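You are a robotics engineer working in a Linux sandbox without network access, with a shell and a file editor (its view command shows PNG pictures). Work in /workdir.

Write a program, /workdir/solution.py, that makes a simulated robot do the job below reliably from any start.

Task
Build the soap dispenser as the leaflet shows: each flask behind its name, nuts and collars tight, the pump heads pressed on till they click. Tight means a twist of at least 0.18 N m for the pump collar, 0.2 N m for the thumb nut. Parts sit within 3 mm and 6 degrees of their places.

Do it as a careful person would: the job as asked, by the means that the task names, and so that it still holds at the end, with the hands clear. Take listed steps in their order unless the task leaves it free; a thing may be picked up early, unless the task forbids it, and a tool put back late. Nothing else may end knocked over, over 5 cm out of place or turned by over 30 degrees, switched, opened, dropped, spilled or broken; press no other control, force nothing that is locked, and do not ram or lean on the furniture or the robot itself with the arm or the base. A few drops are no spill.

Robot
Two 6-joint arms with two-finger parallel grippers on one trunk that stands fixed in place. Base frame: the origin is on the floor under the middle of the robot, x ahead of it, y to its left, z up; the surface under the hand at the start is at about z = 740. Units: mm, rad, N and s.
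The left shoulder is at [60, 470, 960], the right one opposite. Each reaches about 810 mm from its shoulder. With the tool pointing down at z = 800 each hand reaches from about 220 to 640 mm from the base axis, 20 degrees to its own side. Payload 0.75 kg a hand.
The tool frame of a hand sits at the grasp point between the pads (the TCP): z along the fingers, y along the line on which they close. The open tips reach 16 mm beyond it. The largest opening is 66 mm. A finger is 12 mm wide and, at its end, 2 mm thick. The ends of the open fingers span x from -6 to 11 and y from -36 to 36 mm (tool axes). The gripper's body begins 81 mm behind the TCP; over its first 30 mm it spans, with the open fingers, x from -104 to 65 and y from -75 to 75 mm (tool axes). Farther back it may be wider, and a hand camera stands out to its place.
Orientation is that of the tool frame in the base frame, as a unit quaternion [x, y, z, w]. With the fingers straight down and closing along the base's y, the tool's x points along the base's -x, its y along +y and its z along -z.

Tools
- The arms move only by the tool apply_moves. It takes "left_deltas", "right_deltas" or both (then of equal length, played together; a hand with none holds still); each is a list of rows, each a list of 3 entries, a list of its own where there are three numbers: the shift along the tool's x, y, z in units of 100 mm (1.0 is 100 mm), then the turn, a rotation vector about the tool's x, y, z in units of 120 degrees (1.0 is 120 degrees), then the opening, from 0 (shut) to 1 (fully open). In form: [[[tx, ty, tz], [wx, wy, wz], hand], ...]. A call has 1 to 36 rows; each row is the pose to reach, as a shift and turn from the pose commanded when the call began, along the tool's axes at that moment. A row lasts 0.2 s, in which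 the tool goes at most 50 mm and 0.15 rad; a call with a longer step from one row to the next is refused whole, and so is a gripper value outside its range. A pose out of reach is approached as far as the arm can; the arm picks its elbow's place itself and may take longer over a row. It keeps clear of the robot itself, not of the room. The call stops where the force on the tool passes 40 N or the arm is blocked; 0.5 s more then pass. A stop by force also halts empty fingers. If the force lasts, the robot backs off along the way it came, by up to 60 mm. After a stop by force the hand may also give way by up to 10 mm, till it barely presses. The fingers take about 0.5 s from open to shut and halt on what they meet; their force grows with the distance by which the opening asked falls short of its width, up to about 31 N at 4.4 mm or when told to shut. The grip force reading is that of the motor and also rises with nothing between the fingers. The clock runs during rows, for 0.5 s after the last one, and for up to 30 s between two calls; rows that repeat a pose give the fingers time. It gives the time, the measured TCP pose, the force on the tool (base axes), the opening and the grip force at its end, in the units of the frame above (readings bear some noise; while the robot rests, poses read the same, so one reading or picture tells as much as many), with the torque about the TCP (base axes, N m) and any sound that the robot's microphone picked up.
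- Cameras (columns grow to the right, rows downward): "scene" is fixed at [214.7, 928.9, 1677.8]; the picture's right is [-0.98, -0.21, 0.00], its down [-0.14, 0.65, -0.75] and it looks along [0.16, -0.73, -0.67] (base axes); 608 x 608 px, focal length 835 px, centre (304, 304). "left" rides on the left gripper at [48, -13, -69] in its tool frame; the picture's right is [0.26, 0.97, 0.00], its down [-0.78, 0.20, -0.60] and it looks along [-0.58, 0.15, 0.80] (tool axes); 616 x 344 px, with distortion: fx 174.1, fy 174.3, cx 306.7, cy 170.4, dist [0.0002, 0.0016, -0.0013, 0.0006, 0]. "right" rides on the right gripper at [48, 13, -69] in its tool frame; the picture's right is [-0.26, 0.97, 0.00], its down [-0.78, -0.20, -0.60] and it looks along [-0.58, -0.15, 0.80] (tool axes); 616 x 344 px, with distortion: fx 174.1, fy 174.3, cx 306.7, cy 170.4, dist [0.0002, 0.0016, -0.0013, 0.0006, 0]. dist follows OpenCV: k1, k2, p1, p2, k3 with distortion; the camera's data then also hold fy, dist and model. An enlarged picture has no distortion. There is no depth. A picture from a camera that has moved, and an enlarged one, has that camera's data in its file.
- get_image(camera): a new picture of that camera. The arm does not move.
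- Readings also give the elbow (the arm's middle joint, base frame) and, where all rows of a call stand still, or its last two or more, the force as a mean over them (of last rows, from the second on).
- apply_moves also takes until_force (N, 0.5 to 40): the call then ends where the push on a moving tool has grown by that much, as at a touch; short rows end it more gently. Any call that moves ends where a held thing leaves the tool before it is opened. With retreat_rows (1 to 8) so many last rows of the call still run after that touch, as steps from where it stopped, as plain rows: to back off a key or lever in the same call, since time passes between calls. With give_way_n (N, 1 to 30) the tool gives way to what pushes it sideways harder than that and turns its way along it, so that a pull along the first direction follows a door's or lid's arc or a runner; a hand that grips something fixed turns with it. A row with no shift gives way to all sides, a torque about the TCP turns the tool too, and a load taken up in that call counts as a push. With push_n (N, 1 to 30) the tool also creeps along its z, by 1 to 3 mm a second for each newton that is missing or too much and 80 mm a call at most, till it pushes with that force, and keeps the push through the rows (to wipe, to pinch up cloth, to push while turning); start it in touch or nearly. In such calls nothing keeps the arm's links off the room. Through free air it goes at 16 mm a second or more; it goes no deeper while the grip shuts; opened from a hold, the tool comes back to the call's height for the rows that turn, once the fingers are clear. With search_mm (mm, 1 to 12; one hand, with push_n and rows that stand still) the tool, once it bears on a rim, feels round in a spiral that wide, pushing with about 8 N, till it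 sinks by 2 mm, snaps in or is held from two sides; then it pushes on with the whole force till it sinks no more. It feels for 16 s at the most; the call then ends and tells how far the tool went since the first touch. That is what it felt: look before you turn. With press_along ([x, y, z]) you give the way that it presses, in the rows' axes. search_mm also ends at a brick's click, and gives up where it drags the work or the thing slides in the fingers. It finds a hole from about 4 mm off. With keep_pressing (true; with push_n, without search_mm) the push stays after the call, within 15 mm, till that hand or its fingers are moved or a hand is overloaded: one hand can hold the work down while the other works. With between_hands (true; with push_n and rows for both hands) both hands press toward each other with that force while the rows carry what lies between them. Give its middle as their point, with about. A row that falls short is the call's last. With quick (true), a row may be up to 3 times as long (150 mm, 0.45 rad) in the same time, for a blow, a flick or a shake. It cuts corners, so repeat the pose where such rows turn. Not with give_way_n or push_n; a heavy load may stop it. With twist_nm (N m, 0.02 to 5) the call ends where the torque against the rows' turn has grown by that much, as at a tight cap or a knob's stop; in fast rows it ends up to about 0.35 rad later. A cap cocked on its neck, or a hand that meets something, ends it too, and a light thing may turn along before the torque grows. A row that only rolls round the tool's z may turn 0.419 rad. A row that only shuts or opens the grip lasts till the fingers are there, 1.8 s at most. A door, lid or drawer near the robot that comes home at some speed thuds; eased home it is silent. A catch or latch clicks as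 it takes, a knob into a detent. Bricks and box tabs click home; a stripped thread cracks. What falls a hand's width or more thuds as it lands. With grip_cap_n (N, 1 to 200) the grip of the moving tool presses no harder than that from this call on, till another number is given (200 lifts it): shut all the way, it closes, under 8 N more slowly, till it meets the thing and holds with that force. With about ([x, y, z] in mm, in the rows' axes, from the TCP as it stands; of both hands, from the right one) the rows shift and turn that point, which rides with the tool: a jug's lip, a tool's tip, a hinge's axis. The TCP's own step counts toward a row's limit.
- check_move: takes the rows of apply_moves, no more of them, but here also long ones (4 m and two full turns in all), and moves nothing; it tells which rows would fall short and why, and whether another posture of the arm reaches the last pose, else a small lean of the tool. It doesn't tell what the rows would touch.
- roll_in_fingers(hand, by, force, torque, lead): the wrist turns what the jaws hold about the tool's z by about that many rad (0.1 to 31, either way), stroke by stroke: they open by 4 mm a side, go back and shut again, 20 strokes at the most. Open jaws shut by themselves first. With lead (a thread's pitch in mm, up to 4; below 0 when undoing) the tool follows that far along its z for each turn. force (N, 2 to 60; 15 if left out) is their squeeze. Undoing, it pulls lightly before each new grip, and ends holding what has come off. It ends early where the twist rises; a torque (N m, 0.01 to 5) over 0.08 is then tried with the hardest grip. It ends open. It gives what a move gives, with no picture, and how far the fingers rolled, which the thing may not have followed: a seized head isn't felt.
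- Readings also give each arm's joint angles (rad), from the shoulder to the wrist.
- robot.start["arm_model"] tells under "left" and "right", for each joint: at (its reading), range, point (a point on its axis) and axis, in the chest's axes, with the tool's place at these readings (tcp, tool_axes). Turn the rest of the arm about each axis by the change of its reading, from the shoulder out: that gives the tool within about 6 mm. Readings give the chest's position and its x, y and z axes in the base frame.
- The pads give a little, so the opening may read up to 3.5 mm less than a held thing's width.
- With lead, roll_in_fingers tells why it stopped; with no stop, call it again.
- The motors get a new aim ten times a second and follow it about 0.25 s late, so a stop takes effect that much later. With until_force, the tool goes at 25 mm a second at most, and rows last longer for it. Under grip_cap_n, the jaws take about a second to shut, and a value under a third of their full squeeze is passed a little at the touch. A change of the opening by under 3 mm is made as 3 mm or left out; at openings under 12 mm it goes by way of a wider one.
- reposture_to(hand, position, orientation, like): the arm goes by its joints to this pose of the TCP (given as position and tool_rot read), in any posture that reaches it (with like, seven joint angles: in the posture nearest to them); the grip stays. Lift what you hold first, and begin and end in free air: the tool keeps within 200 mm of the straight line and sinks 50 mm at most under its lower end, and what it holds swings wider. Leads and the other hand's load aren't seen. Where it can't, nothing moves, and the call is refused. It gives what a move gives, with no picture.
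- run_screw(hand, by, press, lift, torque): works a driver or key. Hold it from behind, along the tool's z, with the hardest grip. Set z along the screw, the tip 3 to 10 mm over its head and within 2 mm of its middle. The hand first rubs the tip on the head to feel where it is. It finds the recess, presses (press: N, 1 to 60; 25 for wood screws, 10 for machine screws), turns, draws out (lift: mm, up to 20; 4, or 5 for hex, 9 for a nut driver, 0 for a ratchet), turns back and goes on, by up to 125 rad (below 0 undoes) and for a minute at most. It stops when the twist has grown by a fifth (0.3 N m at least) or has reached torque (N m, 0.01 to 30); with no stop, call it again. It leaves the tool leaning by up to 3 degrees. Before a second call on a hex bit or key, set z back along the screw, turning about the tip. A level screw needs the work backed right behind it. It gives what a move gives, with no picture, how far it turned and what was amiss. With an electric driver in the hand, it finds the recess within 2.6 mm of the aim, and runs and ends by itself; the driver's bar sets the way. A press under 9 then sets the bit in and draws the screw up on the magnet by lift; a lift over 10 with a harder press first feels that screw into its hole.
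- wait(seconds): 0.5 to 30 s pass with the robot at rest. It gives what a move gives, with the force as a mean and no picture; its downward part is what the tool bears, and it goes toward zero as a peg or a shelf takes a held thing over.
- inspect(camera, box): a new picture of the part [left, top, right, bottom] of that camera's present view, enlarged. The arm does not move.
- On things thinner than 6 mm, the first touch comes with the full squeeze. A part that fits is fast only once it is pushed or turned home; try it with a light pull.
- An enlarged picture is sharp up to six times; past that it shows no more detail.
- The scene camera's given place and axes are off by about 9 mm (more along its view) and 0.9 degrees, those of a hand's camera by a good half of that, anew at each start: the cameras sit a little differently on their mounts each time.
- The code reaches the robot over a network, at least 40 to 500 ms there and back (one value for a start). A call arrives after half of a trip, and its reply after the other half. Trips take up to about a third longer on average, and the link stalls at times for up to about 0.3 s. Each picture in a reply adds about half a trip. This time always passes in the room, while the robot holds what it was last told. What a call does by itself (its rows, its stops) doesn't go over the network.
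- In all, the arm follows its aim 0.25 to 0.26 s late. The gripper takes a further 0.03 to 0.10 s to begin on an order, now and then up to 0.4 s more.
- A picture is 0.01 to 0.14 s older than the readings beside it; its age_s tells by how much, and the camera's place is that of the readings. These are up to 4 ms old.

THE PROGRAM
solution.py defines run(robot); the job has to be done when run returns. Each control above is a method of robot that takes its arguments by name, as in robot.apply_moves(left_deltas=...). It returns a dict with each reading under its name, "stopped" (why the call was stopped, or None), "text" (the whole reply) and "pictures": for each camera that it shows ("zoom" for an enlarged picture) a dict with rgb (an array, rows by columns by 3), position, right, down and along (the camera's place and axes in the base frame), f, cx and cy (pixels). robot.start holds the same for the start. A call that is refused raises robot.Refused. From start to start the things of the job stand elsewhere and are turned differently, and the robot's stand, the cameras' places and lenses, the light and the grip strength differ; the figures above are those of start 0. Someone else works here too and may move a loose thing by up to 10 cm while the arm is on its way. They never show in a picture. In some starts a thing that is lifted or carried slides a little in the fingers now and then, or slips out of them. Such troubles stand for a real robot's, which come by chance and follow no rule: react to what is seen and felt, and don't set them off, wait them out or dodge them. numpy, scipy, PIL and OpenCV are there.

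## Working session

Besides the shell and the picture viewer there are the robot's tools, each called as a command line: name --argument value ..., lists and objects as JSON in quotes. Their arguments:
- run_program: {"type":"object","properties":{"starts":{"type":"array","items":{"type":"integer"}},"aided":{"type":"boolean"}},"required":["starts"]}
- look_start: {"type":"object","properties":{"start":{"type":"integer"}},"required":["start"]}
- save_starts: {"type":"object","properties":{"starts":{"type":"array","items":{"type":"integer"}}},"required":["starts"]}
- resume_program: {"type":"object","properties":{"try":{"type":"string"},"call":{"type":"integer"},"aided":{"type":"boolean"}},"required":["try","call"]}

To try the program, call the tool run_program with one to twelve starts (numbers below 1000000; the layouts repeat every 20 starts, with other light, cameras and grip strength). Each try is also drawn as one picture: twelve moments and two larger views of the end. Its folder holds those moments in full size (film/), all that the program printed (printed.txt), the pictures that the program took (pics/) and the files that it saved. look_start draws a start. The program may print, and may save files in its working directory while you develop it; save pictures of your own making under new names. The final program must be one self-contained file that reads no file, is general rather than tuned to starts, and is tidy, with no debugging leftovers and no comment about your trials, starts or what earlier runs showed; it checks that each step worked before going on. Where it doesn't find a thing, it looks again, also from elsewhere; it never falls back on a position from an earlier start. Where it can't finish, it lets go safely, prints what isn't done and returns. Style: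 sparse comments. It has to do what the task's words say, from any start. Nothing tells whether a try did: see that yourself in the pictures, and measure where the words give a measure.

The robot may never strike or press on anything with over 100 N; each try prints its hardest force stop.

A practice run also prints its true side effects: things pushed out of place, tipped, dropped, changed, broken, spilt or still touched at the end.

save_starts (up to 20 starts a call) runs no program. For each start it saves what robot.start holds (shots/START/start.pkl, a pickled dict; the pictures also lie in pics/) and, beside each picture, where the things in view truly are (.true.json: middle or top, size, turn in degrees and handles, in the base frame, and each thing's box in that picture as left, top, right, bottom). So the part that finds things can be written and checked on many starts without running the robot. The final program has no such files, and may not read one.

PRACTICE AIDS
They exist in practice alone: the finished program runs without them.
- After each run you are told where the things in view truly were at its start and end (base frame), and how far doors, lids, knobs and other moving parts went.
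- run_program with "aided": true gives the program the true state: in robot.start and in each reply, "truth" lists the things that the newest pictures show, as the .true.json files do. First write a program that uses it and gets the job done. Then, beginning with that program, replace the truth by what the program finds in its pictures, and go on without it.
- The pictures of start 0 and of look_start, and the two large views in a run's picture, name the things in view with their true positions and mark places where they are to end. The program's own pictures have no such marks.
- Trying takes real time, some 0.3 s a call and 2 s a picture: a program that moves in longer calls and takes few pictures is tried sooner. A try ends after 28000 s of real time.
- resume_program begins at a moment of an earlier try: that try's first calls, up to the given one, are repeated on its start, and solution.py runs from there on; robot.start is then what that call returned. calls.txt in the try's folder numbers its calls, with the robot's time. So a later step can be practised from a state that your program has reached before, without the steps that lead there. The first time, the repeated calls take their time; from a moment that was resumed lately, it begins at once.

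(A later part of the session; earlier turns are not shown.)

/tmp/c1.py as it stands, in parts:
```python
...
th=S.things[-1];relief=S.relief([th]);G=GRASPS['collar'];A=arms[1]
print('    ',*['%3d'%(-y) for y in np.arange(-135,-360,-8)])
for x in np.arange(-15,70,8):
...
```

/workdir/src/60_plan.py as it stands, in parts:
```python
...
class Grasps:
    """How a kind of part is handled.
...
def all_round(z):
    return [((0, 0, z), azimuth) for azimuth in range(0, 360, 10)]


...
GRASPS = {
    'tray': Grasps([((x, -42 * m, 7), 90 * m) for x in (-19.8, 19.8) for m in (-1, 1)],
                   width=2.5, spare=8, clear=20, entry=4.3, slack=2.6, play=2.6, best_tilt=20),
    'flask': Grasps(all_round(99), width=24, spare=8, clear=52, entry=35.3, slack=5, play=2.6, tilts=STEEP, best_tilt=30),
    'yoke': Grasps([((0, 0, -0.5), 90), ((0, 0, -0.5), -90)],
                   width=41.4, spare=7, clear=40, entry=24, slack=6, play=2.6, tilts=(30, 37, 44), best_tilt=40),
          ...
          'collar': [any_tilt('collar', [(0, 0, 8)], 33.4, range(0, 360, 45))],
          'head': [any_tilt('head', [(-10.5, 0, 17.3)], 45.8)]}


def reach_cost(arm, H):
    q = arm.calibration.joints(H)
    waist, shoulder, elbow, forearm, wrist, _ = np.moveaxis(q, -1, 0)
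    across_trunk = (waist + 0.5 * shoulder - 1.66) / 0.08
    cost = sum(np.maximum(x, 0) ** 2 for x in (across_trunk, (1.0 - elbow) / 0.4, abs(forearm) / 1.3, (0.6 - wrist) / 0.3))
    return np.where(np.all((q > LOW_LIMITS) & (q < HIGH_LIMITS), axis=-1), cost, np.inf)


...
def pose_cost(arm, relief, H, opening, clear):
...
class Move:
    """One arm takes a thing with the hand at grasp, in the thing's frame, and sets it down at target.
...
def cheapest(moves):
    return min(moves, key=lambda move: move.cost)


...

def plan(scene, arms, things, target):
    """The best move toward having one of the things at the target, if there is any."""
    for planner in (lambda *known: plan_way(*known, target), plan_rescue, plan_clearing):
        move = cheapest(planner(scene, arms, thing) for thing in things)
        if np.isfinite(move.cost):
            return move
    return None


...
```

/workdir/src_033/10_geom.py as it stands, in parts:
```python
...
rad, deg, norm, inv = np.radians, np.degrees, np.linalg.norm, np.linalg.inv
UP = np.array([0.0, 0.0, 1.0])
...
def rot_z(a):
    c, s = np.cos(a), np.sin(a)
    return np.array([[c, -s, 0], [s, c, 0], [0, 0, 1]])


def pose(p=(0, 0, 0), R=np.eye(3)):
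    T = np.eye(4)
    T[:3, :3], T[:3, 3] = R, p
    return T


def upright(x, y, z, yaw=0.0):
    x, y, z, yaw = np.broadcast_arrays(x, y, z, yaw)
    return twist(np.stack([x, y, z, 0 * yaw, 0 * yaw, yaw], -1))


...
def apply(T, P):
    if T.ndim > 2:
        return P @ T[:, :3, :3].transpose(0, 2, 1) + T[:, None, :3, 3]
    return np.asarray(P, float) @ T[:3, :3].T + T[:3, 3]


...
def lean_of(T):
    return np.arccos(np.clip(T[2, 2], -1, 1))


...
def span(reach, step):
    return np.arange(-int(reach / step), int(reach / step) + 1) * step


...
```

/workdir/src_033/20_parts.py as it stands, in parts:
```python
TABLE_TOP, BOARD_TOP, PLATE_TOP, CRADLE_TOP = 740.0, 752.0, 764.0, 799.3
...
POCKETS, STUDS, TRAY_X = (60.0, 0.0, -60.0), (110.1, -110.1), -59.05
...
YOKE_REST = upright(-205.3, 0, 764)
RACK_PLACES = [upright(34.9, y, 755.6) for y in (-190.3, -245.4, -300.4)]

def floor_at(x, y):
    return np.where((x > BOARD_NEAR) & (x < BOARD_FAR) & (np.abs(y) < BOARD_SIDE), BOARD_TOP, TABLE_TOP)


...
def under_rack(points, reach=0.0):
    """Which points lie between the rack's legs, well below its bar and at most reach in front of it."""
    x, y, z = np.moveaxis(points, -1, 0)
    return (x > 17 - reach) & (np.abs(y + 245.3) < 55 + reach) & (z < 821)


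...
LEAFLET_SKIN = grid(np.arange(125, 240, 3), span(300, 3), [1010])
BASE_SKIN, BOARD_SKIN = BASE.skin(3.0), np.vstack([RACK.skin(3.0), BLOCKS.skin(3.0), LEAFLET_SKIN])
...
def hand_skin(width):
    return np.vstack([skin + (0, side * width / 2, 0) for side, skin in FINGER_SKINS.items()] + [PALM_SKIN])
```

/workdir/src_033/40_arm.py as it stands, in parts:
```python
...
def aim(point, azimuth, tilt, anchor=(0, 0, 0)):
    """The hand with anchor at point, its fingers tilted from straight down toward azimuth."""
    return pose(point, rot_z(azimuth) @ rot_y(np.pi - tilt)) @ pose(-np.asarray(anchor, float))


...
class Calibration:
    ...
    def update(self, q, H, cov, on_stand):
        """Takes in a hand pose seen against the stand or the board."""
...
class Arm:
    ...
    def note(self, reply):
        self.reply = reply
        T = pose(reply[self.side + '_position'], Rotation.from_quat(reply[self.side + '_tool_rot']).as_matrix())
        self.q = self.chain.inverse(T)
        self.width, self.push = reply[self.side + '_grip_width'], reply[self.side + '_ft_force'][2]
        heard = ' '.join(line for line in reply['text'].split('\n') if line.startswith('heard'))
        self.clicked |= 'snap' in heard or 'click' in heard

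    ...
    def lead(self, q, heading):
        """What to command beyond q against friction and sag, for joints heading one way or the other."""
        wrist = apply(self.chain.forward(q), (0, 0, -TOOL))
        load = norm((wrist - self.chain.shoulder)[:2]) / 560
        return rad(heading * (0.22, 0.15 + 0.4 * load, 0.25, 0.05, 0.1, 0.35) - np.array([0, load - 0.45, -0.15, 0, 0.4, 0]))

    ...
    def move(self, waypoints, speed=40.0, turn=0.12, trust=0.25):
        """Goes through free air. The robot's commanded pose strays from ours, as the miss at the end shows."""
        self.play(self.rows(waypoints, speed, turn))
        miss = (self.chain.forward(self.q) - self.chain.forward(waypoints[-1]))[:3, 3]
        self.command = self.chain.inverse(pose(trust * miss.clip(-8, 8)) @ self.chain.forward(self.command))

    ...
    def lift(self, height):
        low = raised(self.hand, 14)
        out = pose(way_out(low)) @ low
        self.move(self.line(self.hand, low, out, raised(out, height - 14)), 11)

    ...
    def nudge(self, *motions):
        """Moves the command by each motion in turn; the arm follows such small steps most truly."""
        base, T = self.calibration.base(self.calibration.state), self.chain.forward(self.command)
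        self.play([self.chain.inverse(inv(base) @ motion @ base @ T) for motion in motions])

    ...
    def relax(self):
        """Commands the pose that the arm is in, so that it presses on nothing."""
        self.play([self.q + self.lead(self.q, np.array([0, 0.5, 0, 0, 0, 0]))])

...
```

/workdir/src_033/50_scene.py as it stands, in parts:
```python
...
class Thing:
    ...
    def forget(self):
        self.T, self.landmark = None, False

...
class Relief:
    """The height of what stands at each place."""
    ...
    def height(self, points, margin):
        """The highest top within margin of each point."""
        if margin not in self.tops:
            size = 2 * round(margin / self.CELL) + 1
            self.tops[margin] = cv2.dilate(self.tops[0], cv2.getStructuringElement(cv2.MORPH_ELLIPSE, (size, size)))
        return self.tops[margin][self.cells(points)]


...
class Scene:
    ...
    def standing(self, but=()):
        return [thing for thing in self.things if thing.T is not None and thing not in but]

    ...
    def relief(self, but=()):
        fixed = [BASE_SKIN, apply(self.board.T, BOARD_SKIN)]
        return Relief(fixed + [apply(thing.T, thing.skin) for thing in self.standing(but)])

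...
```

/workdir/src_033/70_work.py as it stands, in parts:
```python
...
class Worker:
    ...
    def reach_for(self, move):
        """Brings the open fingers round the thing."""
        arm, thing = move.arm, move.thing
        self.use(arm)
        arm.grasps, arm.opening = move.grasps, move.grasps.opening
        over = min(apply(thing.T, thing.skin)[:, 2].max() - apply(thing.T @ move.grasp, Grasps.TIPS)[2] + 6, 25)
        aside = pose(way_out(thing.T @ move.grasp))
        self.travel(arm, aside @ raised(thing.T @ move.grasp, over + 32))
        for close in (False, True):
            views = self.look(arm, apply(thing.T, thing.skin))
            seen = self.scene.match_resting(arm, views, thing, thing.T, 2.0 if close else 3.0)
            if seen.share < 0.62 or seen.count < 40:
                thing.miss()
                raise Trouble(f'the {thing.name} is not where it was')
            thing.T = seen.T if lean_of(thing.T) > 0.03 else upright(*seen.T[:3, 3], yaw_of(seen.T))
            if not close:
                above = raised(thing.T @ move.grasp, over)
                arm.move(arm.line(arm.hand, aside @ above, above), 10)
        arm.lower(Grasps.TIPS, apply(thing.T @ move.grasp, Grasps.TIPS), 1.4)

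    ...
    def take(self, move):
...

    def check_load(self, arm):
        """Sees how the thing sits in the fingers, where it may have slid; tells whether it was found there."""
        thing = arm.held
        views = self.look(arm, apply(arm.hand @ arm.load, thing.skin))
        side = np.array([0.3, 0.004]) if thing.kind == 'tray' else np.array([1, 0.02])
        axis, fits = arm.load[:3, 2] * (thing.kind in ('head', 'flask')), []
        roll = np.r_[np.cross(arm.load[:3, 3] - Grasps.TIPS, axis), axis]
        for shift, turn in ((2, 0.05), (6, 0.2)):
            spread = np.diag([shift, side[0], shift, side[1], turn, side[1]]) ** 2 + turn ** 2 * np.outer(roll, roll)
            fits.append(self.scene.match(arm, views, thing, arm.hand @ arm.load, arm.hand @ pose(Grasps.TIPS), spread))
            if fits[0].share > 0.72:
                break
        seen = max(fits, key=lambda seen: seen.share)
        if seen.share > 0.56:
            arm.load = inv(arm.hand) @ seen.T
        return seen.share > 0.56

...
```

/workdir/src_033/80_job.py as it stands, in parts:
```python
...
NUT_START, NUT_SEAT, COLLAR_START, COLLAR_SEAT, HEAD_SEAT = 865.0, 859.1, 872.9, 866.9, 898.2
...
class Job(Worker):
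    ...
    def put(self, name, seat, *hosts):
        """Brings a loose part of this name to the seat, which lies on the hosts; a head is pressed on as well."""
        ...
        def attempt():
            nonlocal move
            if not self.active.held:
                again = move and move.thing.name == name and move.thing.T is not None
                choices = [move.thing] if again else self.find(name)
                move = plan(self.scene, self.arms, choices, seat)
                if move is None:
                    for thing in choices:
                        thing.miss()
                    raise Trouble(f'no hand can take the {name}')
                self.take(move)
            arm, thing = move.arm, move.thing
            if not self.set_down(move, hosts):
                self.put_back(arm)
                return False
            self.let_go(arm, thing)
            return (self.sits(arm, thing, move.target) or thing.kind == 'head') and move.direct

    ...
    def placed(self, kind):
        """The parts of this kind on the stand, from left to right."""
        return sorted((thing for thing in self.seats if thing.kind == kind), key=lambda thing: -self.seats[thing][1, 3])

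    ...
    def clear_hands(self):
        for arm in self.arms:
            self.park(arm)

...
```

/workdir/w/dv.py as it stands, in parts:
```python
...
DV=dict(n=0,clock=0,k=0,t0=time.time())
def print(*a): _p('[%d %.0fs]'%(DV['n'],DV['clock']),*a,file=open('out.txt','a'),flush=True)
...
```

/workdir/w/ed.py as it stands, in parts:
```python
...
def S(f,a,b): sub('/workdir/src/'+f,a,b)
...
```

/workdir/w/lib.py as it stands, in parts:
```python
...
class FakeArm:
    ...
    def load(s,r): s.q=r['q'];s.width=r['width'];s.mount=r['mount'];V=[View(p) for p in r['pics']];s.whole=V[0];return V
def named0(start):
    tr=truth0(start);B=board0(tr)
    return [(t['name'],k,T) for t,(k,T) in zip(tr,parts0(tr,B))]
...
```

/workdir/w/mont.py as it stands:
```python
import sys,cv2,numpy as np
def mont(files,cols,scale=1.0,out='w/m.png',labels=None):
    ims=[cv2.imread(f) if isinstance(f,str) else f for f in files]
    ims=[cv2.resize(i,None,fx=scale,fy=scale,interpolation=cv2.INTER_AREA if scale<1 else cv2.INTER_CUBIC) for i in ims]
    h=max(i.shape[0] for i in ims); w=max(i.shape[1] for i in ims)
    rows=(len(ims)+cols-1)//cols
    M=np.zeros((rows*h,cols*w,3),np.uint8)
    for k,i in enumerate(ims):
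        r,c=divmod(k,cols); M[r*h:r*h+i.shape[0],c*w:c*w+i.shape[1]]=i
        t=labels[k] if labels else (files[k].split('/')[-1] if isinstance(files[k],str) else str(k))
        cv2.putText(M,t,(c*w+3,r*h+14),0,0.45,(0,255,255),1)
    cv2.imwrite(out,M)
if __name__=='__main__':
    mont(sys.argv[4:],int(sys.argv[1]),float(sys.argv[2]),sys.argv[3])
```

View /tmp/m.png

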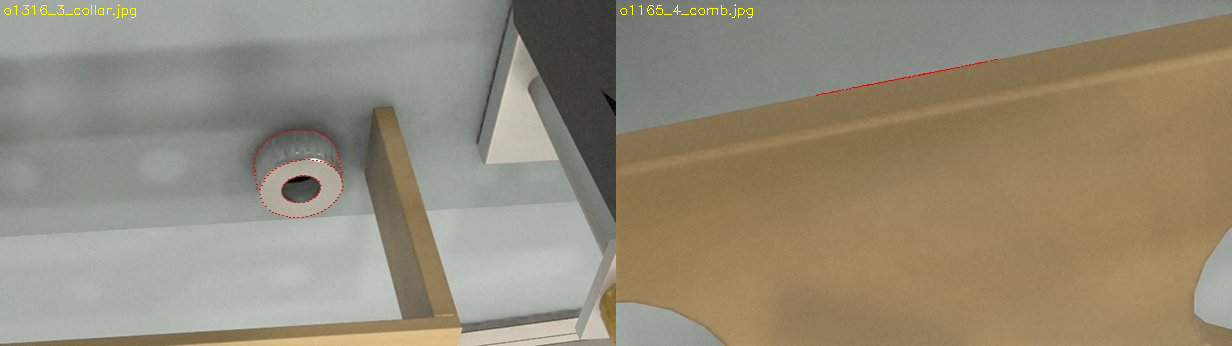

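```bash
cd /workdir && cat > w/moved.py <<'EOF'
# share of randomly moved parts without a plan
exec(open('/workdir/w/lib.py').read())
rng=np.random.default_rng(1)
CK={'tray':('find_stand',upright(TRAY_X,0,PLATE_TOP)),'flask':('set_tray',upright(0,0,PLATE_TOP)),'nut':('set_yoke',upright(0,110.1,NUT_START)),'collar':('set_inserts',upright(0,0,COLLAR_START)),'head':('screw_collars',upright(0,0,HEAD_SEAT))}
N=int(sys.argv[1])
for kind in sys.argv[2:]:
    bad=[];n=0;t0=time.time();far=0
    while n<N:
        s=rng.choice([109,110,111,112,113,114,116,117,118,119,120]);st=pickle.load(open('/workdir/runs/033_start%d/ck_%s.pkl'%(s,CK[kind][0]),'rb'));S=Scene()
        for t,d in zip(S.things,st['things']): t.__dict__.update(d)
        P=named0(s)
        for t in S.things:
            if not t.placed and not t.landmark:
                k=[i for i,p in enumerate(P) if p[1]==t.kind and (t.kind!='flask' or p[0]==t.name)]
                t.T=P.pop(k[0])[2] if k else None
        arms=[FakeArm('left'),FakeArm('right')]
        for a,d in zip(arms,st['arms']): a.calibration.__dict__.update(d['cal'])
        for rep in range(10):
            th=rng.choice([t for t in S.standing() if t.kind==kind]);T0=th.T;rel=S.relief([th])
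            a=rng.uniform(0,6.28);T=pose(rng.uniform(30,100)*np.array([np.cos(a),np.sin(a),0]))@T0;X=apply(T,th.skin)
            if floor_at(*X[:,:2].T).min()<750 or ((rel.height(X,3)>753)&~((X[:,0]>0)&(abs(X[:,1]+245.3)<74))).any(): continue
            n+=1;th.T=T;G=GRASPS[kind]
            if not any(np.isfinite(pose_cost(A,rel,T@G.poses,G.opening,G.clear)).any() for A in arms[::1 if T[1,3]>0 else -1]):
                far+=1
                if plan(S,arms,[th],CK[kind][1]) is None: bad.append(T[:2,3].round().astype(int))
            th.T=T0
    print(kind,n,'no usual grasp',far,'no plan',len(bad),*bad[:25],'%.0fs'%(time.time()-t0),flush=True)
EOF
(timeout 550 python3 w/moved.py 300 collar nut > /tmp/a.txt 2>&1 & timeout 550 python3 w/moved.py 200 head tray flask > /tmp/b.txt 2>&1; wait); cat /tmp/a.txt /tmp/b.txt | sed 's/  */ /g'
```

```text
collar 306 no usual grasp 18 no plan 18 [ 26 -201] [ 29 -198] [ 41 -208] [ 46 -279] [ 23 -198] [ 28 -295] [ 30 -190] [ 30 -210] [ 51 -210] [ 36 -230] [ 41 -190] [ 24 -202] [ 38 -299] [ 42 -290] [ 26 -199] [ 35 -208] [ 38 -219] [ 52 -301] 228s
nut 303 no usual grasp 0 no plan 0 77s
head 202 no usual grasp 1 no plan 0 33s
tray 200 no usual grasp 0 no plan 0 64s
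flask 205 no usual grasp 0 no plan 0 48s
```

```bash
cd /workdir && cat > /tmp/c2.py <<'EOF'
exec(open('/workdir/w/lib.py').read())
st=pickle.load(open('/workdir/runs/033_start%s/ck_set_inserts.pkl'%sys.argv[1],'rb'));S=Scene()
for t,d in zip(S.things,st['things']): t.__dict__.update(d)
arms=[FakeArm('left'),FakeArm('right')]
for a,d in zip(arms,st['arms']): a.calibration.__dict__.update(d['cal'])
for t in S.things:
    if t.kind=='collar': t.T=None
th=S.things[-1];A=arms[1]
rel=Relief([BASE_SKIN,LEAFLET_SKIN]+[apply(t.T,t.skin) for t in S.standing()])
def boxd(P,lo,hi): return norm(np.maximum(0,np.maximum(np.array(lo)-P,P-np.array(hi))),axis=-1)
def clearance(H,op,up):
    sk=hand_skin(op);d=np.full(len(H),99.)
    for dz in(0,up):
        P=apply(H,sk)+dz*UP
        for lo,hi in(((17.2,-330,850.8),(90,-160.5,855.4)),((17.2,-330.15,740),(90,-322.65,851)),((17.2,-168,740),(90,-160.5,851))): d=np.minimum(d,boxd(P,lo,hi).min(1))
    P=apply(H,sk);d[np.any(P[...,2]-2<np.maximum(rel.height(P,3),752*(sk[:,2]<-5)),axis=1)]=-1;return d
tilts=np.array([20,30,37,44,49,53,56]);az=np.arange(-90,91,10)
G=np.array([[aim((0,0,7),rad(a),rad(t),Grasps.TIPS) for a in az] for t in tilts]).reshape(-1,4,4)
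ys=[-188,-195,-202,-210,-220,-245,-270,-280,-288,-295,-302]
for up in (3,14):
  print('up',up,*['%10d'%y for y in ys])
  for x in (20,30,40,50):
    row=''
    for y in ys:
        H=upright(x,y,752)@G;c=clearance(H,41.4,up);c[~(reach_cost(A,H)<6)]=-2;k=c.argmax();row+=' %3d(%2d,%3d)'%(c[k],tilts[k//len(az)],az[k%len(az)]) if c[k]>0 else '          .'
    print('%3d'%x,row.replace('  ',' ',0))
EOF
python3 /tmp/c2.py 115; grep -h -B3 "is not where it was" runs/0{23,24,25,29,33}_*/out.txt | grep -c "match"
```

```text
up 3       -188       -195       -202       -210       -220       -245       -270       -280       -288       -295       -302
 20    4(56, 30)   8(56, 30)  12(53, 30)  19(56, 20)  29(56, 20)  44(56,  0)  30(56,-20)  20(56,-20)  14(56,-30)   9(56,-30)   5(56,-40)
 30           .   5(53, 30)  10(56, 20)  18(56, 20)  23(56, 10)  36(56,  0)  24(56,-10)  18(56,-20)  11(56,-20)   6(56,-30)   1(56,-40)
 40           .   1(56, 20)   8(56, 20)  14(56, 20)  20(56, 10)  30(56,  0)  21(56,-10)  14(56,-20)   9(56,-20)   4(56,-30)          .
 50           .   0(56, 20)   7(56, 20)   9(56, 20)  17(56, 10)  25(56,  0)  18(56,-10)   8(56,-10)   8(56,-20)   1(56,-20)          .
up 14       -188       -195       -202       -210       -220       -245       -270       -280       -288       -295       -302
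 20    4(56, 30)   8(56, 30)  11(56, 20)  19(56, 20)  27(56, 10)  37(56,  0)  27(56,-10)  20(56,-20)  13(56,-30)   9(56,-30)   4(56,-30)
 30           .   3(56, 20)  10(56, 20)  16(56, 20)  23(56, 10)  29(56,  0)  23(56,-10)  16(56,-20)  11(56,-20)   4(56,-20)          .
 40           .   1(56, 20)   8(56, 20)  11(56, 10)  16(56, 10)  21(56,  0)  16(56,-10)  11(56,-10)   9(56,-20)   2(56,-20)          .
 50           .   0(56, 20)   0(56, 10)   8(56, 10)  11(56, 10)  15(56,  0)  11(56,-10)   8(56,-10)   1(56,-10)   0(56,-20)          .
15
```

```bash
cd /workdir && cat > /tmp/c3.py <<'EOF'
src=open('/tmp/c1.py').read();exec(src[:src.index("print('    '")])
def show(tag,G):
    print(tag)
    for x in (25,33,41,49,57):
        row=''
        for y in np.arange(-187,-306,-4):
            c=(pose_cost(A,relief,upright(x,y,752)@G.poses[-3:],G.opening,G.clear)+G.bias[-3:]).min();row+='%3d'%c if np.isfinite(c) else '  .'
        print('%3d'%x,row)
print('   ',''.join('%3d'%(-y%100) for y in np.arange(-187,-306,-4)))
show('now',G)
G=Grasps(all_round(6), width=33.4, spare=5, clear=32, entry=11, slack=2.8, last_resort=(53,57))
show('57',G)
def under_rack(points, reach=0.0):
    x, y, z = np.moveaxis(points, -1, 0)
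    return (x > 17 - reach) & (np.abs(y + 245.3) < 58 + reach) & (z < ZZ)
ZZ=821;show('57 y',G)
ZZ=830;show('57 y z',G)
EOF
python3 /tmp/c3.py 115
```

```text
     87 91 95 99  3  7 11 15 19 23 27 31 35 39 43 47 51 55 59 63 67 71 75 79 83 87 91 95 99  3
now
 25   .  .  . 12 10  4  4  1  1  1  1  1  1  1  1  2  2  2  2  2  2  2  2  4  4  8  8  .  .  .
 33   .  .  .  .  .  9  8  8  4  4  4  4  4  4  4  4  4  4  4  4  4  4  8  8  8  .  .  .  .  .
 41   .  .  .  .  .  . 14 13  9  8  8  8  8  8  8  8  8  8  8  8  8  8 13 13 13  .  .  .  .  .
 49   .  .  .  .  .  .  .  .  . 13 13 13 13 13 13 13 13 13 13 13 13 13  .  .  .  .  .  .  .  .
 57   .  .  .  .  .  .  .  .  .  .  .  .  .  .  .  .  .  .  .  .  .  .  .  .  .  .  .  .  .  .
57
 25   .  .  . 10  9  4  4  1  1  1  1  1  1  1  1  2  2  2  2  2  2  2  2  4  4  7  7  .  .  .
 33   .  .  .  . 10  9  8  8  4  4  4  4  4  4  4  4  4  4  4  4  4  4  8  8  8  8 10  .  .  .
 41   .  .  .  .  . 11  9  9  8  8  8  8  8  8  8  8  8  8  8  8  8  8  9  9 10  .  .  .  .  .
 49   .  .  .  .  .  .  .  . 10  8  8  8  8  8  8  8  8  8  8  8  8  9  .  .  .  .  .  .  .  .
 57   .  .  .  .  .  .  .  .  . 13 13 13 13 13 13 13 14 14 14 14 14  .  .  .  .  .  .  .  .  .
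57 y
 25   .  .  .  9  4  3  2  1  1  1  1  1  1  1  1  2  2  2  2  2  2  2  2  2  4  4  7  9  .  .
 33   .  .  . 10  9  8  8  4  4  4  4  4  4  4  4  4  4  4  4  4  4  4  4  8  8  8  8  .  .  .
 41   .  .  .  . 14  9  9  8  8  8  8  8  8  8  8  8  8  8  8  8  8  8  8  9  9 10  .  .  .  .
 49   .  .  .  .  .  .  . 13  8  8  8  8  8  8  8  8  8  8  8  8  8  8 11  .  .  .  .  .  .  .
 57   .  .  .  .  .  .  .  . 13 13 13 13 13 13 13 13 14 14 14 14 14 14  .  .  .  .  .  .  .  .
57 y z
 25   .  . 13  5  3  2  2  1  1  1  1  1  1  1  1  1  1  1  1  1  1  1  1  1  1  2  3  8  .  .
 33   .  .  .  9  9  4  3  3  1  1  1  1  1  1  1  2  2  2  2  2  2  2  2  2  2  7  7  .  .  .
 41   .  .  .  9 10  9  8  8  7  2  2  2  2  2  2  2  2  2  2  2  3  7  7  7  7  7  7  .  .  .
 49   .  .  .  .  . 11  9  9  8  8  8  7  7  8  8  8  8  8  8  8  8  8  8  8  9  .  .  .  .  .
 57   .  .  .  .  .  .  9  9  9  8  8  7  7  8  8  8  8  8  8  8  8  9  9  9  .  .  .  .  .  .
```

```bash
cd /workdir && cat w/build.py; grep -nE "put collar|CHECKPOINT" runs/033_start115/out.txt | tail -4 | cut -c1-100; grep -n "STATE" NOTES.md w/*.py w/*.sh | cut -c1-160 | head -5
```

```text
import glob,sys,base64,zlib,pickle
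s=''.join(open(f).read() for f in sorted(glob.glob('/workdir/src/*.py')))
st=[pickle.load(open(f,'rb')) for f in sys.argv[1:] if f.endswith('.pkl')]
if st: s+='\nSTATE=%r\n'%base64.b64encode(zlib.compress(pickle.dumps(st)));print('calls',[a['n'] for a in st])
for f in sys.argv[1:]:
    if f.endswith('.py'): s+='\n\n'+open(f).read()
compile(s,'s','exec');open('/workdir/solution.py','w').write(s)
421:[772 1033s] CHECKPOINT set_inserts 772
422:[772 1033s] put collar 0.1 -0.5 872.9 ========
510:[942 1277s] put collar 0.0 59.5 872.9 ========
605:[1096 1515s] put collar -0.7 -61.1 872.9 ========
w/build.py:4:if st: s+='\nSTATE=%r\n'%base64.b64encode(zlib.compress(pickle.dumps(st)));print('calls',[a['n'] for a in st])
w/dv.py:108:    if 'STATE' not in globals(): return Job(robot)
w/dv.py:109:    st=pickle.loads(zlib.decompress(base64.b64decode(STATE)))
```

```bash
cd /workdir && grep -n "def aim" -A6 src/*.py | cut -d- -f3- ; cat > /tmp/p5.py <<'EOF'
exec(open('/workdir/w/ed.py').read())
S('20_parts.py',"RACK_PLACES = [upright(34.9, y, 755.6) for y in (-190.3, -245.4, -300.4)]","RACK_MIDDLE = -245.35\nRACK_PLACES = [upright(34.9, RACK_MIDDLE + y, 755.6) for y in (55.05, 0, -55.05)]")
S('20_parts.py',"(np.abs(y + 245.3) < 55 + reach) & (z < 821)","(np.abs(y - RACK_MIDDLE) < 57 + reach) & (z < 824)")
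S('60_plan.py',"""(-10.5, 0, 17.3)], 45.8)]}
""","""(-10.5, 0, 17.3)], 45.8)]}

# Shut fingertips in a collar's bore.
HOOK = Grasps([(rot_z(rad(azimuth)) @ (5.5, 0, 11), azimuth) for azimuth in span(30, 10)],
              width=0, spare=0, clear=32, entry=0, slack=0, tilts=(37, 44, 51, 57))
""")
S('60_plan.py',"""def plan(scene, arms, things, target):""","""def plan_drag(scene, arms, thing):
    \"\"\"A move that draws a collar under the rack away from the leg that keeps the open fingers from it.\"\"\"
    if thing.kind != 'collar' or lean_of(thing.T) > 0.1 or not under_rack(thing.T[:3, 3], 16):
        return Move(np.inf, thing)
    relief, poses, moves = scene.relief([thing]), np.vstack(HOOK.poses), []
    target = pose((-20, np.clip(RACK_MIDDLE - thing.T[1, 3], -40, 40), 0)) @ thing.T
    for arm in arms:
        cost = pose_cost(arm, relief, thing.T @ poses, 0, HOOK.clear)
        moves.append(Move(cost.min(), thing, arm, poses[cost.argmin()], target, False, HOOK))
    return cheapest(moves)


def plan(scene, arms, things, target):""")
S('60_plan.py',"plan_rescue, plan_clearing):","plan_rescue, plan_drag, plan_clearing):")
S('70_work.py',"""        over = min(apply(thing.T, thing.skin)[:, 2].max() - apply(thing.T @ move.grasp, Grasps.TIPS)[2] + 6, 25)
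""","""        depth = apply(thing.T, thing.skin)[:, 2].max() - apply(thing.T @ move.grasp, Grasps.TIPS)[2]
        over = min(depth + (10 if move.grasps is HOOK else 6), 25)
""")
S('70_work.py',"""    def check_load(self, arm):""","""    def drag(self, move):
        arm, thing = move.arm, move.thing
        self.reach_for(move)
        arm.nudge(*[pose(part * (move.target - thing.T)[:3, 3]) for part in np.linspace(0.1, 1, 10)])
        thing.forget()
        arm.relax()
        arm.lift(35)

    def check_load(self, arm):""")
S('80_job.py',"""                self.take(move)
""","""                if move.grasps is HOOK:
                    self.drag(move)
                    return False
                self.take(move)
""")
EOF
python3 /tmp/p5.py; cat > /tmp/c3.py <<'EOF'
src=open('/tmp/c1.py').read();exec(src[:src.index("print('    '")])
def show(tag,G):
    print(tag)
    for x in (17,25,33,41,49,57):
        row=''
        for y in np.arange(-186,-307,-4):
            c=(pose_cost(A,relief,upright(x,y,752)@G.poses[-4:],G.opening,G.clear)).min();row+='%3d'%c if np.isfinite(c) else '  .'
        print('%3d'%x,row)
print('   ',''.join('%3d'%(-y%100) for y in np.arange(-186,-307,-4)))
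show('now',G);show('hook',HOOK)
EOF
python3 /tmp/c3.py 115;python3 /tmp/c3.py 119 | tail -7
```

```text
src/40_arm.py:14:def aim(point, azimuth, tilt, anchor=(0, 0, 0)):
    """The hand with anchor at point, its fingers tilted from straight down toward azimuth."""
    return pose(point, rot_z(azimuth) @ rot_y(np.pi - tilt)) @ pose(-np.asarray(anchor, float))


def way_out(H):
    """The shift that a hand at the rack has to make before it can rise."""
     86 90 94 98  2  6 10 14 18 22 26 30 34 38 42 46 50 54 58 62 66 70 74 78 82 86 90 94 98  2  6
now
 17   5  5  5  3  2  2  1  1  1  1  1  1  1  1  1  1  1  1  1  1  1  1  1  1  1  1  1  1  2  2  2
 25   .  .  .  3  3  2  2  1  1  1  1  1  1  1  1  1  1  1  1  1  1  1  1  1  1  1  1  7  .  .  .
 33   .  .  .  9  9  2  2  2  2  2  1  1  1  1  1  1  1  1  1  2  2  2  2  2  2  2  7  .  .  .  .
 41   .  .  .  .  .  8  5  5  2  2  2  2  2  2  2  2  2  2  2  2  2  2  3  4  4  .  .  .  .  .  .
 49   .  .  .  .  .  .  .  .  7  4  4  4  4  4  4  4  4  4  4  4  4  4  .  .  .  .  .  .  .  .  .
 57   .  .  .  .  .  .  .  .  .  .  .  .  .  .  .  .  .  .  .  .  .  .  .  .  .  .  .  .  .  .  .
hook
 17   2  1  1  1  1  1  1  1  1  1  1  1  1  1  1  1  1  1  1  1  1  1  1  1  1  1  1  1  1  1  1
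 25   2  2  2  2  2  2  1  2  2  1  1  1  1  1  1  1  1  1  1  1  1  1  1  1  1  1  1  1  1  1  1
 33   3  2  2  2  2  3  2  2  2  1  1  1  1  2  2  2  2  2  2  2  2  2  2  2  2  2  2  2  2  2  2
 41   .  5  5  5  5  4  3  2  2  2  2  2  2  2  2  2  2  2  2  2  2  2  2  2  2  3  3  3  4  4  .
 49   .  .  .  .  .  7  7  7  7  7  7  7  7  7  7  7  7  8  8  8  8  8  8  8  8  8  8  8  .  .  .
 57   .  .  .  .  .  .  .  .  .  .  .  .  .  .  .  .  .  .  .  .  .  .  .  .  .  .  .  .  .  .  .
hook
 17   1  0  0  0  0  0  1  0  0  0  0  0  0  0  0  0  0  0  0  0  0  0  0  0  0  1  1  1  1  1  1
 25   1  1  1  1  1  1  1  1  1  1  1  1  1  1  1  1  1  1  1  1  1  1  1  1  1  1  1  1  1  1  1
 33   2  1  2  2  2  2  1  1  1  1  1  1  1  1  1  1  1  1  1  1  1  1  1  1  1  1  1  1  1  1  2
 41   .  4  4  4  4  3  2  1  1  1  1  1  1  1  1  1  1  1  1  1  1  2  2  2  2  2  2  2  4  4  .
 49   .  .  .  .  .  6  6  6  6  6  6  6  6  6  7  7  7  7  7  7  7  7  7  7  7  7  7  7  .  .  .
 57   .  .  .  .  .  .  .  .  .  .  .  .  .  .  .  .  .  .  .  .  .  .  .  .  .  .  .  .  .  .  .
```

```bash
cd /workdir && cat > w/e10.py <<'EOF'
# start 115 from the third collar on
def main(W):
    DV['cap']=2600;DV['n']=1096
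    for A in W.arms:
        A.note(A.robot.start);A.command=A.q+A.lead(A.q,np.zeros(6));A.opening=A.width
    W.active=W.left
    for t,y in zip(W.scene.things[-3:],(0,60,None)):
        t.T=None if y is None else upright(0,y,COLLAR_SEAT);t.placed=y is not None
    f,i=W.placed('flask')[2],W.placed('insert')[2]
    W.put('collar',upright(*f.T[:2,3],COLLAR_START),i,f);W.clear_hands()
EOF
python3 w/build.py w/dv.py w/e10.py runs/033_start115/ck_set_inserts.pkl
```

```text
calls [772]
```

resume_program --try "033_start115" --call 1096

```text
start 115: the program ran to its end; ended at 2604 s after 1299 calls; force stops 1, the hardest at 40 N; side effects: none; picture: runs/034_start115/film.png
truly, at the start (base frame, mm): shampoo flask middle [486.0, 207.0, 809.0], turned -91.0 degrees; pump insert middle [531.0, -170.0, 821.0], turned -96.0 degrees; body wash flask middle [573.0, 268.0, 809.0], turned -95.0 degrees; pump insert middle [525.0, -225.0, 821.0], turned -96.0 degrees; lotion flask middle [488.0, 317.0, 809.0], turned -89.0 degrees; pump insert middle [519.0, -280.0, 821.0], turned -96.0 degrees; locking yoke middle [313.0, 45.0, 766.0], turned -96.0 degrees; drip tray middle [329.0, 273.0, 761.0], turned 76.0 degrees; pump collar middle [453.0, -167.0, 760.0], turned -98.0 degrees; pump head middle [367.0, -142.0, 763.0], turned -96.0 degrees; pump collar middle [440.0, -214.0, 760.0], turned -96.0 degrees; pump head middle [360.0, -205.0, 763.0], turned -96.0 degrees; pump collar middle [423.0, -290.0, 760.0], turned -177.0 degrees; pump head middle [353.0, -268.0, 763.0], turned -96.0 degrees; thumb nut middle [291.0, -154.0, 758.0], turned -96.0 degrees; thumb nut middle [283.0, -224.0, 758.0], turned -96.0 degrees
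truly, at the end (base frame, mm): shampoo flask middle [526.0, 80.0, 821.0], turned 174.0 degrees; body wash flask middle [519.0, 22.0, 821.0], turned 172.0 degrees; pump insert middle [513.0, -38.0, 843.0], turned -98.0 degrees; lotion flask middle [513.0, -38.0, 821.0], turned -6.0 degrees; pump insert middle [526.0, 81.0, 843.0], turned -147.0 degrees; locking yoke middle [519.0, 21.0, 857.0], turned -96.0 degrees; drip tray middle [461.0, 28.0, 773.0], turned -96.0 degrees; pump collar middle [531.0, -209.0, 768.0], turned 146.0 degrees; pump head middle [368.0, -143.0, 763.0], turned -96.0 degrees; pump collar middle [526.0, 80.0, 875.0], turned -97.0 degrees; pump head middle [361.0, -205.0, 763.0], turned -96.0 degrees; pump collar middle [519.0, 22.0, 875.0], turned -66.0 degrees; pump head middle [354.0, -268.0, 763.0], turned -96.0 degrees; thumb nut middle [532.0, 131.0, 866.0], turned -51.0 degrees; thumb nut middle [507.0, -88.0, 866.0], turned 110.0 degrees; dispenser stand middle [494.0, 24.0, 812.0], turned -96.0 degrees
```

```bash
cd /workdir; grep -v "sight" runs/034_start115/out.txt | cut -c1-190 | head -50; ls runs/034_start115 | grep -E "^o" | head -30 | tr '\n' ' '
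```

```text
[1096 0s] put collar -0.7 -61.1 872.9 ========
[1096 0s] survey right (-130, -240, 760)
[1101 1523s]   match collar 0.94/117 -1.2 1.2 -0.5 0.0 0.0 0.0 @ 42.0 -197.9 752.0
[1101 1523s] reach_for collar right cost 5.2 direct False tilt 57 az 10 at 40.8 -196.7 752.0
[1104 1536s]   match collar 0.88/223 -2.8 -0.2 0.3 0.1 0.0 -0.0 @ 42.9 -197.0 752.0
[1107 1540s]   match collar 0.85/208 2.0 0.6 0.3 0.0 -0.1 -0.0 @ 39.3 -196.9 752.3
[1111 1544s] reach_for -> None 1.1 1.5 4.0
[1114 1550s] survey right (-130, -240, 760)
[1118 1553s]   match collar 0.24/35 2.6 1.1 0.7 -0.0 0.0 0.0 @ 36.8 372.2 740.0
[1119 1553s]   match collar 0.44/54 4.7 4.2 0.8 -0.0 0.0 0.0 @ 33.4 -227.8 752.0
[1120 1553s]   match collar 0.46/57 3.1 -1.2 0.4 0.0 0.0 0.0 @ 45.4 -224.9 752.0
[1121 1553s]   match collar 0.37/48 3.4 1.7 0.5 -0.0 0.0 -0.0 @ 21.4 -227.7 752.0
[1121 1553s] survey right (-20, -245, 790)
[1125 1557s]   match collar 0.43/59 0.9 0.9 0.2 -0.0 0.0 -0.0 @ 36.9 -224.3 752.0
[1126 1557s]   match collar 0.00/0 0.0 -0.0 0.0 -0.0 -0.0 -0.0 @ 109.8 54.5 740.0
[1127 1557s]   match collar 0.42/57 -2.4 -3.5 -0.2 -0.0 -0.0 0.0 @ 45.9 -221.3 752.0
[1128 1557s]   match collar 0.00/0 -0.0 0.0 0.0 -0.0 -0.0 -0.0 @ 113.1 150.5 740.0
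[1128 1557s] survey right (-150, -30, 760)
[1132 1562s]   match collar 0.44/56 8.2 -2.4 1.7 0.0 -0.0 -0.0 @ 30.5 -227.5 752.0
[1133 1562s]   match collar 0.35/47 7.4 -3.1 1.5 0.0 0.0 0.0 @ 12.5 -218.4 752.0
[1134 1562s]   match collar 0.43/55 -7.2 -0.1 -1.5 0.0 -0.0 -0.0 @ 51.5 -233.5 752.0
[1135 1562s]   match collar 0.34/12 -3.5 -2.8 -0.8 0.0 -0.0 0.0 @ 100.1 -14.7 740.0
[1135 1562s] survey right (-60, -280, 770)
[1139 1567s]   match collar 0.00/0 -0.0 0.0 0.0 0.0 -0.0 -0.0 @ 88.5 120.5 740.0
[1140 1567s]   match collar 0.40/54 8.0 3.7 1.1 0.0 0.0 0.0 @ 24.6 -233.3 752.0
[1141 1567s]   match collar 0.00/0 0.0 0.0 0.0 0.0 -0.0 -0.0 @ 76.5 96.5 752.0
[1142 1567s]   match collar 0.39/53 0.4 -1.7 -0.1 -0.0 0.0 0.0 @ 33.7 -227.3 752.0
[1142 1567s] survey left (-130, 240, 760)
[1147 1574s]   match collar 0.17/7 1.1 -0.0 0.2 0.0 0.0 0.0 @ 93.0 -371.2 740.0
[1148 1574s]   match collar 0.26/42 -4.6 -2.4 0.3 0.0 -0.0 0.0 @ -128.7 -220.8 752.0
[1149 1574s]   match collar 0.20/41 -5.3 -1.8 0.1 -0.0 -0.0 -0.0 @ -128.6 -160.8 752.0
[1150 1574s]   match collar 0.26/45 0.4 -2.1 0.5 0.0 0.0 -0.0 @ 15.3 -197.1 752.0
[1150 1574s] survey left (-20, 245, 790)
[1154 1578s]   match collar 0.00/0 -0.0 0.0 0.0 0.0 -0.0 -0.0 @ 99.2 -214.9 740.0
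[1155 1578s]   match collar 0.00/0 0.0 0.0 0.0 0.0 -0.0 -0.0 @ 108.2 -244.9 740.0
[1156 1578s]   match collar 0.00/0 -0.0 -0.0 0.0 0.0 -0.0 -0.0 @ 111.3 -70.9 740.0
[1157 1578s]   match collar 0.17/25 -0.1 -0.1 -0.1 0.0 0.0 -0.0 @ 63.2 -307.9 752.0
[1157 1578s] survey left (-150, 30, 760)
[1161 1582s]   match collar 0.29/16 3.8 2.9 0.7 -0.0 0.0 0.0 @ 100.1 102.5 740.0
[1162 1582s]   match collar 0.19/14 -7.2 3.2 -1.2 -0.0 -0.0 -0.0 @ 76.1 99.6 752.0
[1163 1582s]   match collar 0.27/37 0.6 1.8 -0.3 0.0 0.0 -0.0 @ -131.5 -287.1 752.0
[1164 1582s]   match collar 0.27/28 5.1 4.0 0.3 -0.0 0.0 0.0 @ 9.7 -152.3 752.0
[1164 1582s] survey left (-60, 280, 770)
[1168 1587s]   match collar 0.00/0 0.0 -0.0 0.0 -0.0 0.0 -0.0 @ 60.8 -62.7 752.0
[1169 1587s]   match collar 0.00/0 0.0 -0.0 0.0 -0.0 0.0 -0.0 @ 51.8 -47.7 752.0
[1170 1587s]   match collar 1.00/2 3.7 0.2 0.5 -0.0 -0.0 -0.0 @ 117.7 -185.7 740.0
[1171 1587s]   match collar 0.22/43 -3.9 -1.8 0.5 0.0 -0.0 -0.0 @ -215.2 -68.4 752.0
[1187 1594s] comb collar right -130.0 -240.0 760.0 200 0.76/175 -236.1 -319.6 760.1 L89 | 0.68/159 -234.1 -276.7 765.4 L89 | 0.81/61 38.4 -112.4 773.9 L42
[1202 1609s] comb collar right -236.1 -319.6 760.1 22 0.74/177 -234.6 -335.6 776.1 L75 | 0.69/147 -232.2 -338.1 770.5 L104
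[1217 1619s] comb collar right -234.1 -276.7 765.4 22 0.70/168 -237.4 -300.6 762.7 L66 | 0.69/167 -238.8 -278.1 763.7 L68
o1101_1_collar.jpg o1104_2_collar.jpg o1107_3_collar.jpg o1118_4_collar.jpg o1119_5_collar.jpg o1120_6_collar.jpg o1121_7_collar.jpg o1125_8_collar.jpg o1126_9_collar.jpg o1127_0_collar.jpg o1128_1_collar.jpg o1132_2_collar.jpg o1133_3_collar.jpg o1134_4_collar.jpg o1135_5_collar.jpg o1139_6_collar.jpg o1140_7_collar.jpg o1141_8_collar.jpg o1142_9_collar.jpg o1147_0_collar.jpg o1148_1_collar.jpg o1149_2_collar.jpg o1150_3_collar.jpg o1154_4_collar.jpg o1155_5_collar.jpg o1156_6_collar.jpg o1157_7_collar.jpg o1161_8_collar.jpg o1162_9_collar.jpg o1163_0_collar.jpg 
```

```bash
cd /workdir && grep -E "comb|TEXT|again|reach_for" runs/034_start115/out.txt | cut -c1-130 | sed -n '3,40p'; d=runs/034_start115; python3 w/mont.py 2 0.9 /tmp/m.png $d/o1107_3_collar.jpg $d/o1119_5_collar.jpg $d/o1125_8_collar.jpg $d/o1132_2_collar.jpg; grep -A12 "^#111[0-4] " $d/calls.log | grep -E "^#|right_(position|ft_force)" | cut -c1-90
```

```text
[1187 1594s] comb collar right -130.0 -240.0 760.0 200 0.76/175 -236.1 -319.6 760.1 L89 | 0.68/159 -234.1 -276.7 765.4 L89 | 0.81/
[1202 1609s] comb collar right -236.1 -319.6 760.1 22 0.74/177 -234.6 -335.6 776.1 L75 | 0.69/147 -232.2 -338.1 770.5 L104
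[1217 1619s] comb collar right -234.1 -276.7 765.4 22 0.70/168 -237.4 -300.6 762.7 L66 | 0.69/167 -238.8 -278.1 763.7 L68
[1232 1630s] comb collar right -20.0 -245.0 790.0 200 1.00/66 78.8 -148.3 756.7 L90 | 0.80/81 81.0 -164.6 773.4 L90 | 0.72/64 94.2
[1247 1645s] comb collar right 78.8 -148.3 756.7 22 
[1258 1652s] comb collar right 81.0 -164.6 773.4 22 
[1273 1659s] comb collar right -150.0 -30.0 760.0 200 
[1288 1674s] comb collar right -60.0 -280.0 770.0 200 
[1304 1690s] comb collar left -130.0 240.0 760.0 200 
[1319 1703s] comb collar left -20.0 245.0 790.0 200 
[1334 1717s] comb collar left -150.0 30.0 760.0 200 0.69/61 16.2 -142.6 761.6 L51
[1341 1732s] comb collar left 16.2 -142.6 761.6 22 1.00/142 48.0 -130.6 777.9 L90 | 0.88/129 39.7 -126.7 777.2 L90
[1356 1739s] comb collar left -60.0 280.0 770.0 200 0.67/148 -49.4 332.2 773.3 L83 | 0.64/134 -55.8 346.1 758.8 L96
[1371 1754s] comb collar left -49.4 332.2 773.3 22 0.68/165 -41.0 346.6 759.0 L85 | 0.68/166 -71.2 332.6 772.3 L96 | 0.68/163 -33.
[1386 1763s] comb collar left -55.8 346.1 758.8 22 0.67/161 -35.3 345.8 759.2 L90
[1386 1763s] Trying again: no collar was found
[1462 1820s] comb collar right -130.0 -240.0 760.0 200 0.67/77 58.1 -137.3 771.7 L90
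[1477 1834s] comb collar right 58.1 -137.3 771.7 22 0.98/125 60.6 -131.2 764.3 L90 | 0.68/147 40.8 -127.1 770.0 L90 | 0.65/136 46.
[1492 1845s] comb collar right -20.0 -245.0 790.0 200 1.00/70 61.6 -154.8 767.2 L90 | 0.78/75 87.2 -161.8 766.5 L90
[1501 1859s] comb collar right 61.6 -154.8 767.2 22 1.00/172 63.2 -182.6 770.8 L64 | 1.00/85 60.8 -168.6 776.6 L116
[1501 1859s] Trying again: no hand can take the collar
[1576 1916s] comb collar right -130.0 -240.0 760.0 200 0.69/160 -236.3 -267.6 764.8 L89 | 0.68/157 -234.0 -268.0 759.4 L89 | 0.81/
[1591 1930s] comb collar right -236.3 -267.6 764.8 22 0.70/171 -240.8 -248.2 767.8 L66 | 0.69/168 -242.4 -271.5 771.1 L67 | 0.68/1
[1606 1940s] comb collar right -234.0 -268.0 759.4 22 0.65/155 -243.9 -263.1 774.0 L67
[1621 1950s] comb collar right -20.0 -245.0 790.0 200 1.00/65 68.7 -152.3 758.2 L90
[1624 1964s] comb collar right 68.7 -152.3 758.2 22 
[1639 1968s] comb collar right -150.0 -30.0 760.0 200 
[1654 1982s] comb collar right -60.0 -280.0 770.0 200 0.70/77 39.1 -119.6 780.7 L90
[1669 1997s] comb collar right 39.1 -119.6 780.7 22 1.00/135 47.9 -127.4 771.4 L82
[1685 2012s] comb collar left -130.0 240.0 760.0 200 0.72/71 45.3 127.8 770.0 L42
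[1700 2026s] comb collar left 45.3 127.8 770.0 22 0.68/165 38.4 112.9 784.1 L68
[1715 2038s] comb collar left -20.0 245.0 790.0 200 
[1730 2051s] comb collar left -150.0 30.0 760.0 200 
[1745 2065s] comb collar left -60.0 280.0 770.0 200 0.67/139 -47.4 336.0 760.5 L85 | 0.67/142 -67.9 335.9 759.7 L85
[1760 2080s] comb collar left -47.4 336.0 760.5 22 0.68/166 -68.7 347.6 755.9 L86
[1775 2089s] comb collar left -67.9 335.9 759.7 22 0.65/159 -79.5 347.2 753.6 L86
[1775 2089s] Trying again: no collar was found
[1851 2146s] comb collar right -130.0 -240.0 760.0 200 
#1110 apply_moves {'right_deltas': 1}
right_position: [527.0, -158.7, 782.0]
right_ft_force: [-5.4, -5.0, 7.7]
#1111 apply_moves {'right_deltas': 1}
right_position: [527.9, -158.3, 782.0]
right_ft_force: [-7.9, -4.9, 8.7]
#1112 apply_moves {'right_deltas': 10}
right_position: [508.8, -197.9, 778.8]
right_ft_force: [2.2, 2.0, -1.5]
#1113 apply_moves {'right_deltas': 1}
right_position: [507.2, -199.7, 775.9]
right_ft_force: [-3.8, -2.7, 1.2]
#1114 apply_moves {'right_deltas': 8}
right_position: [461.2, -196.9, 807.3]
right_ft_force: [4.2, 3.5, -6.0]
```

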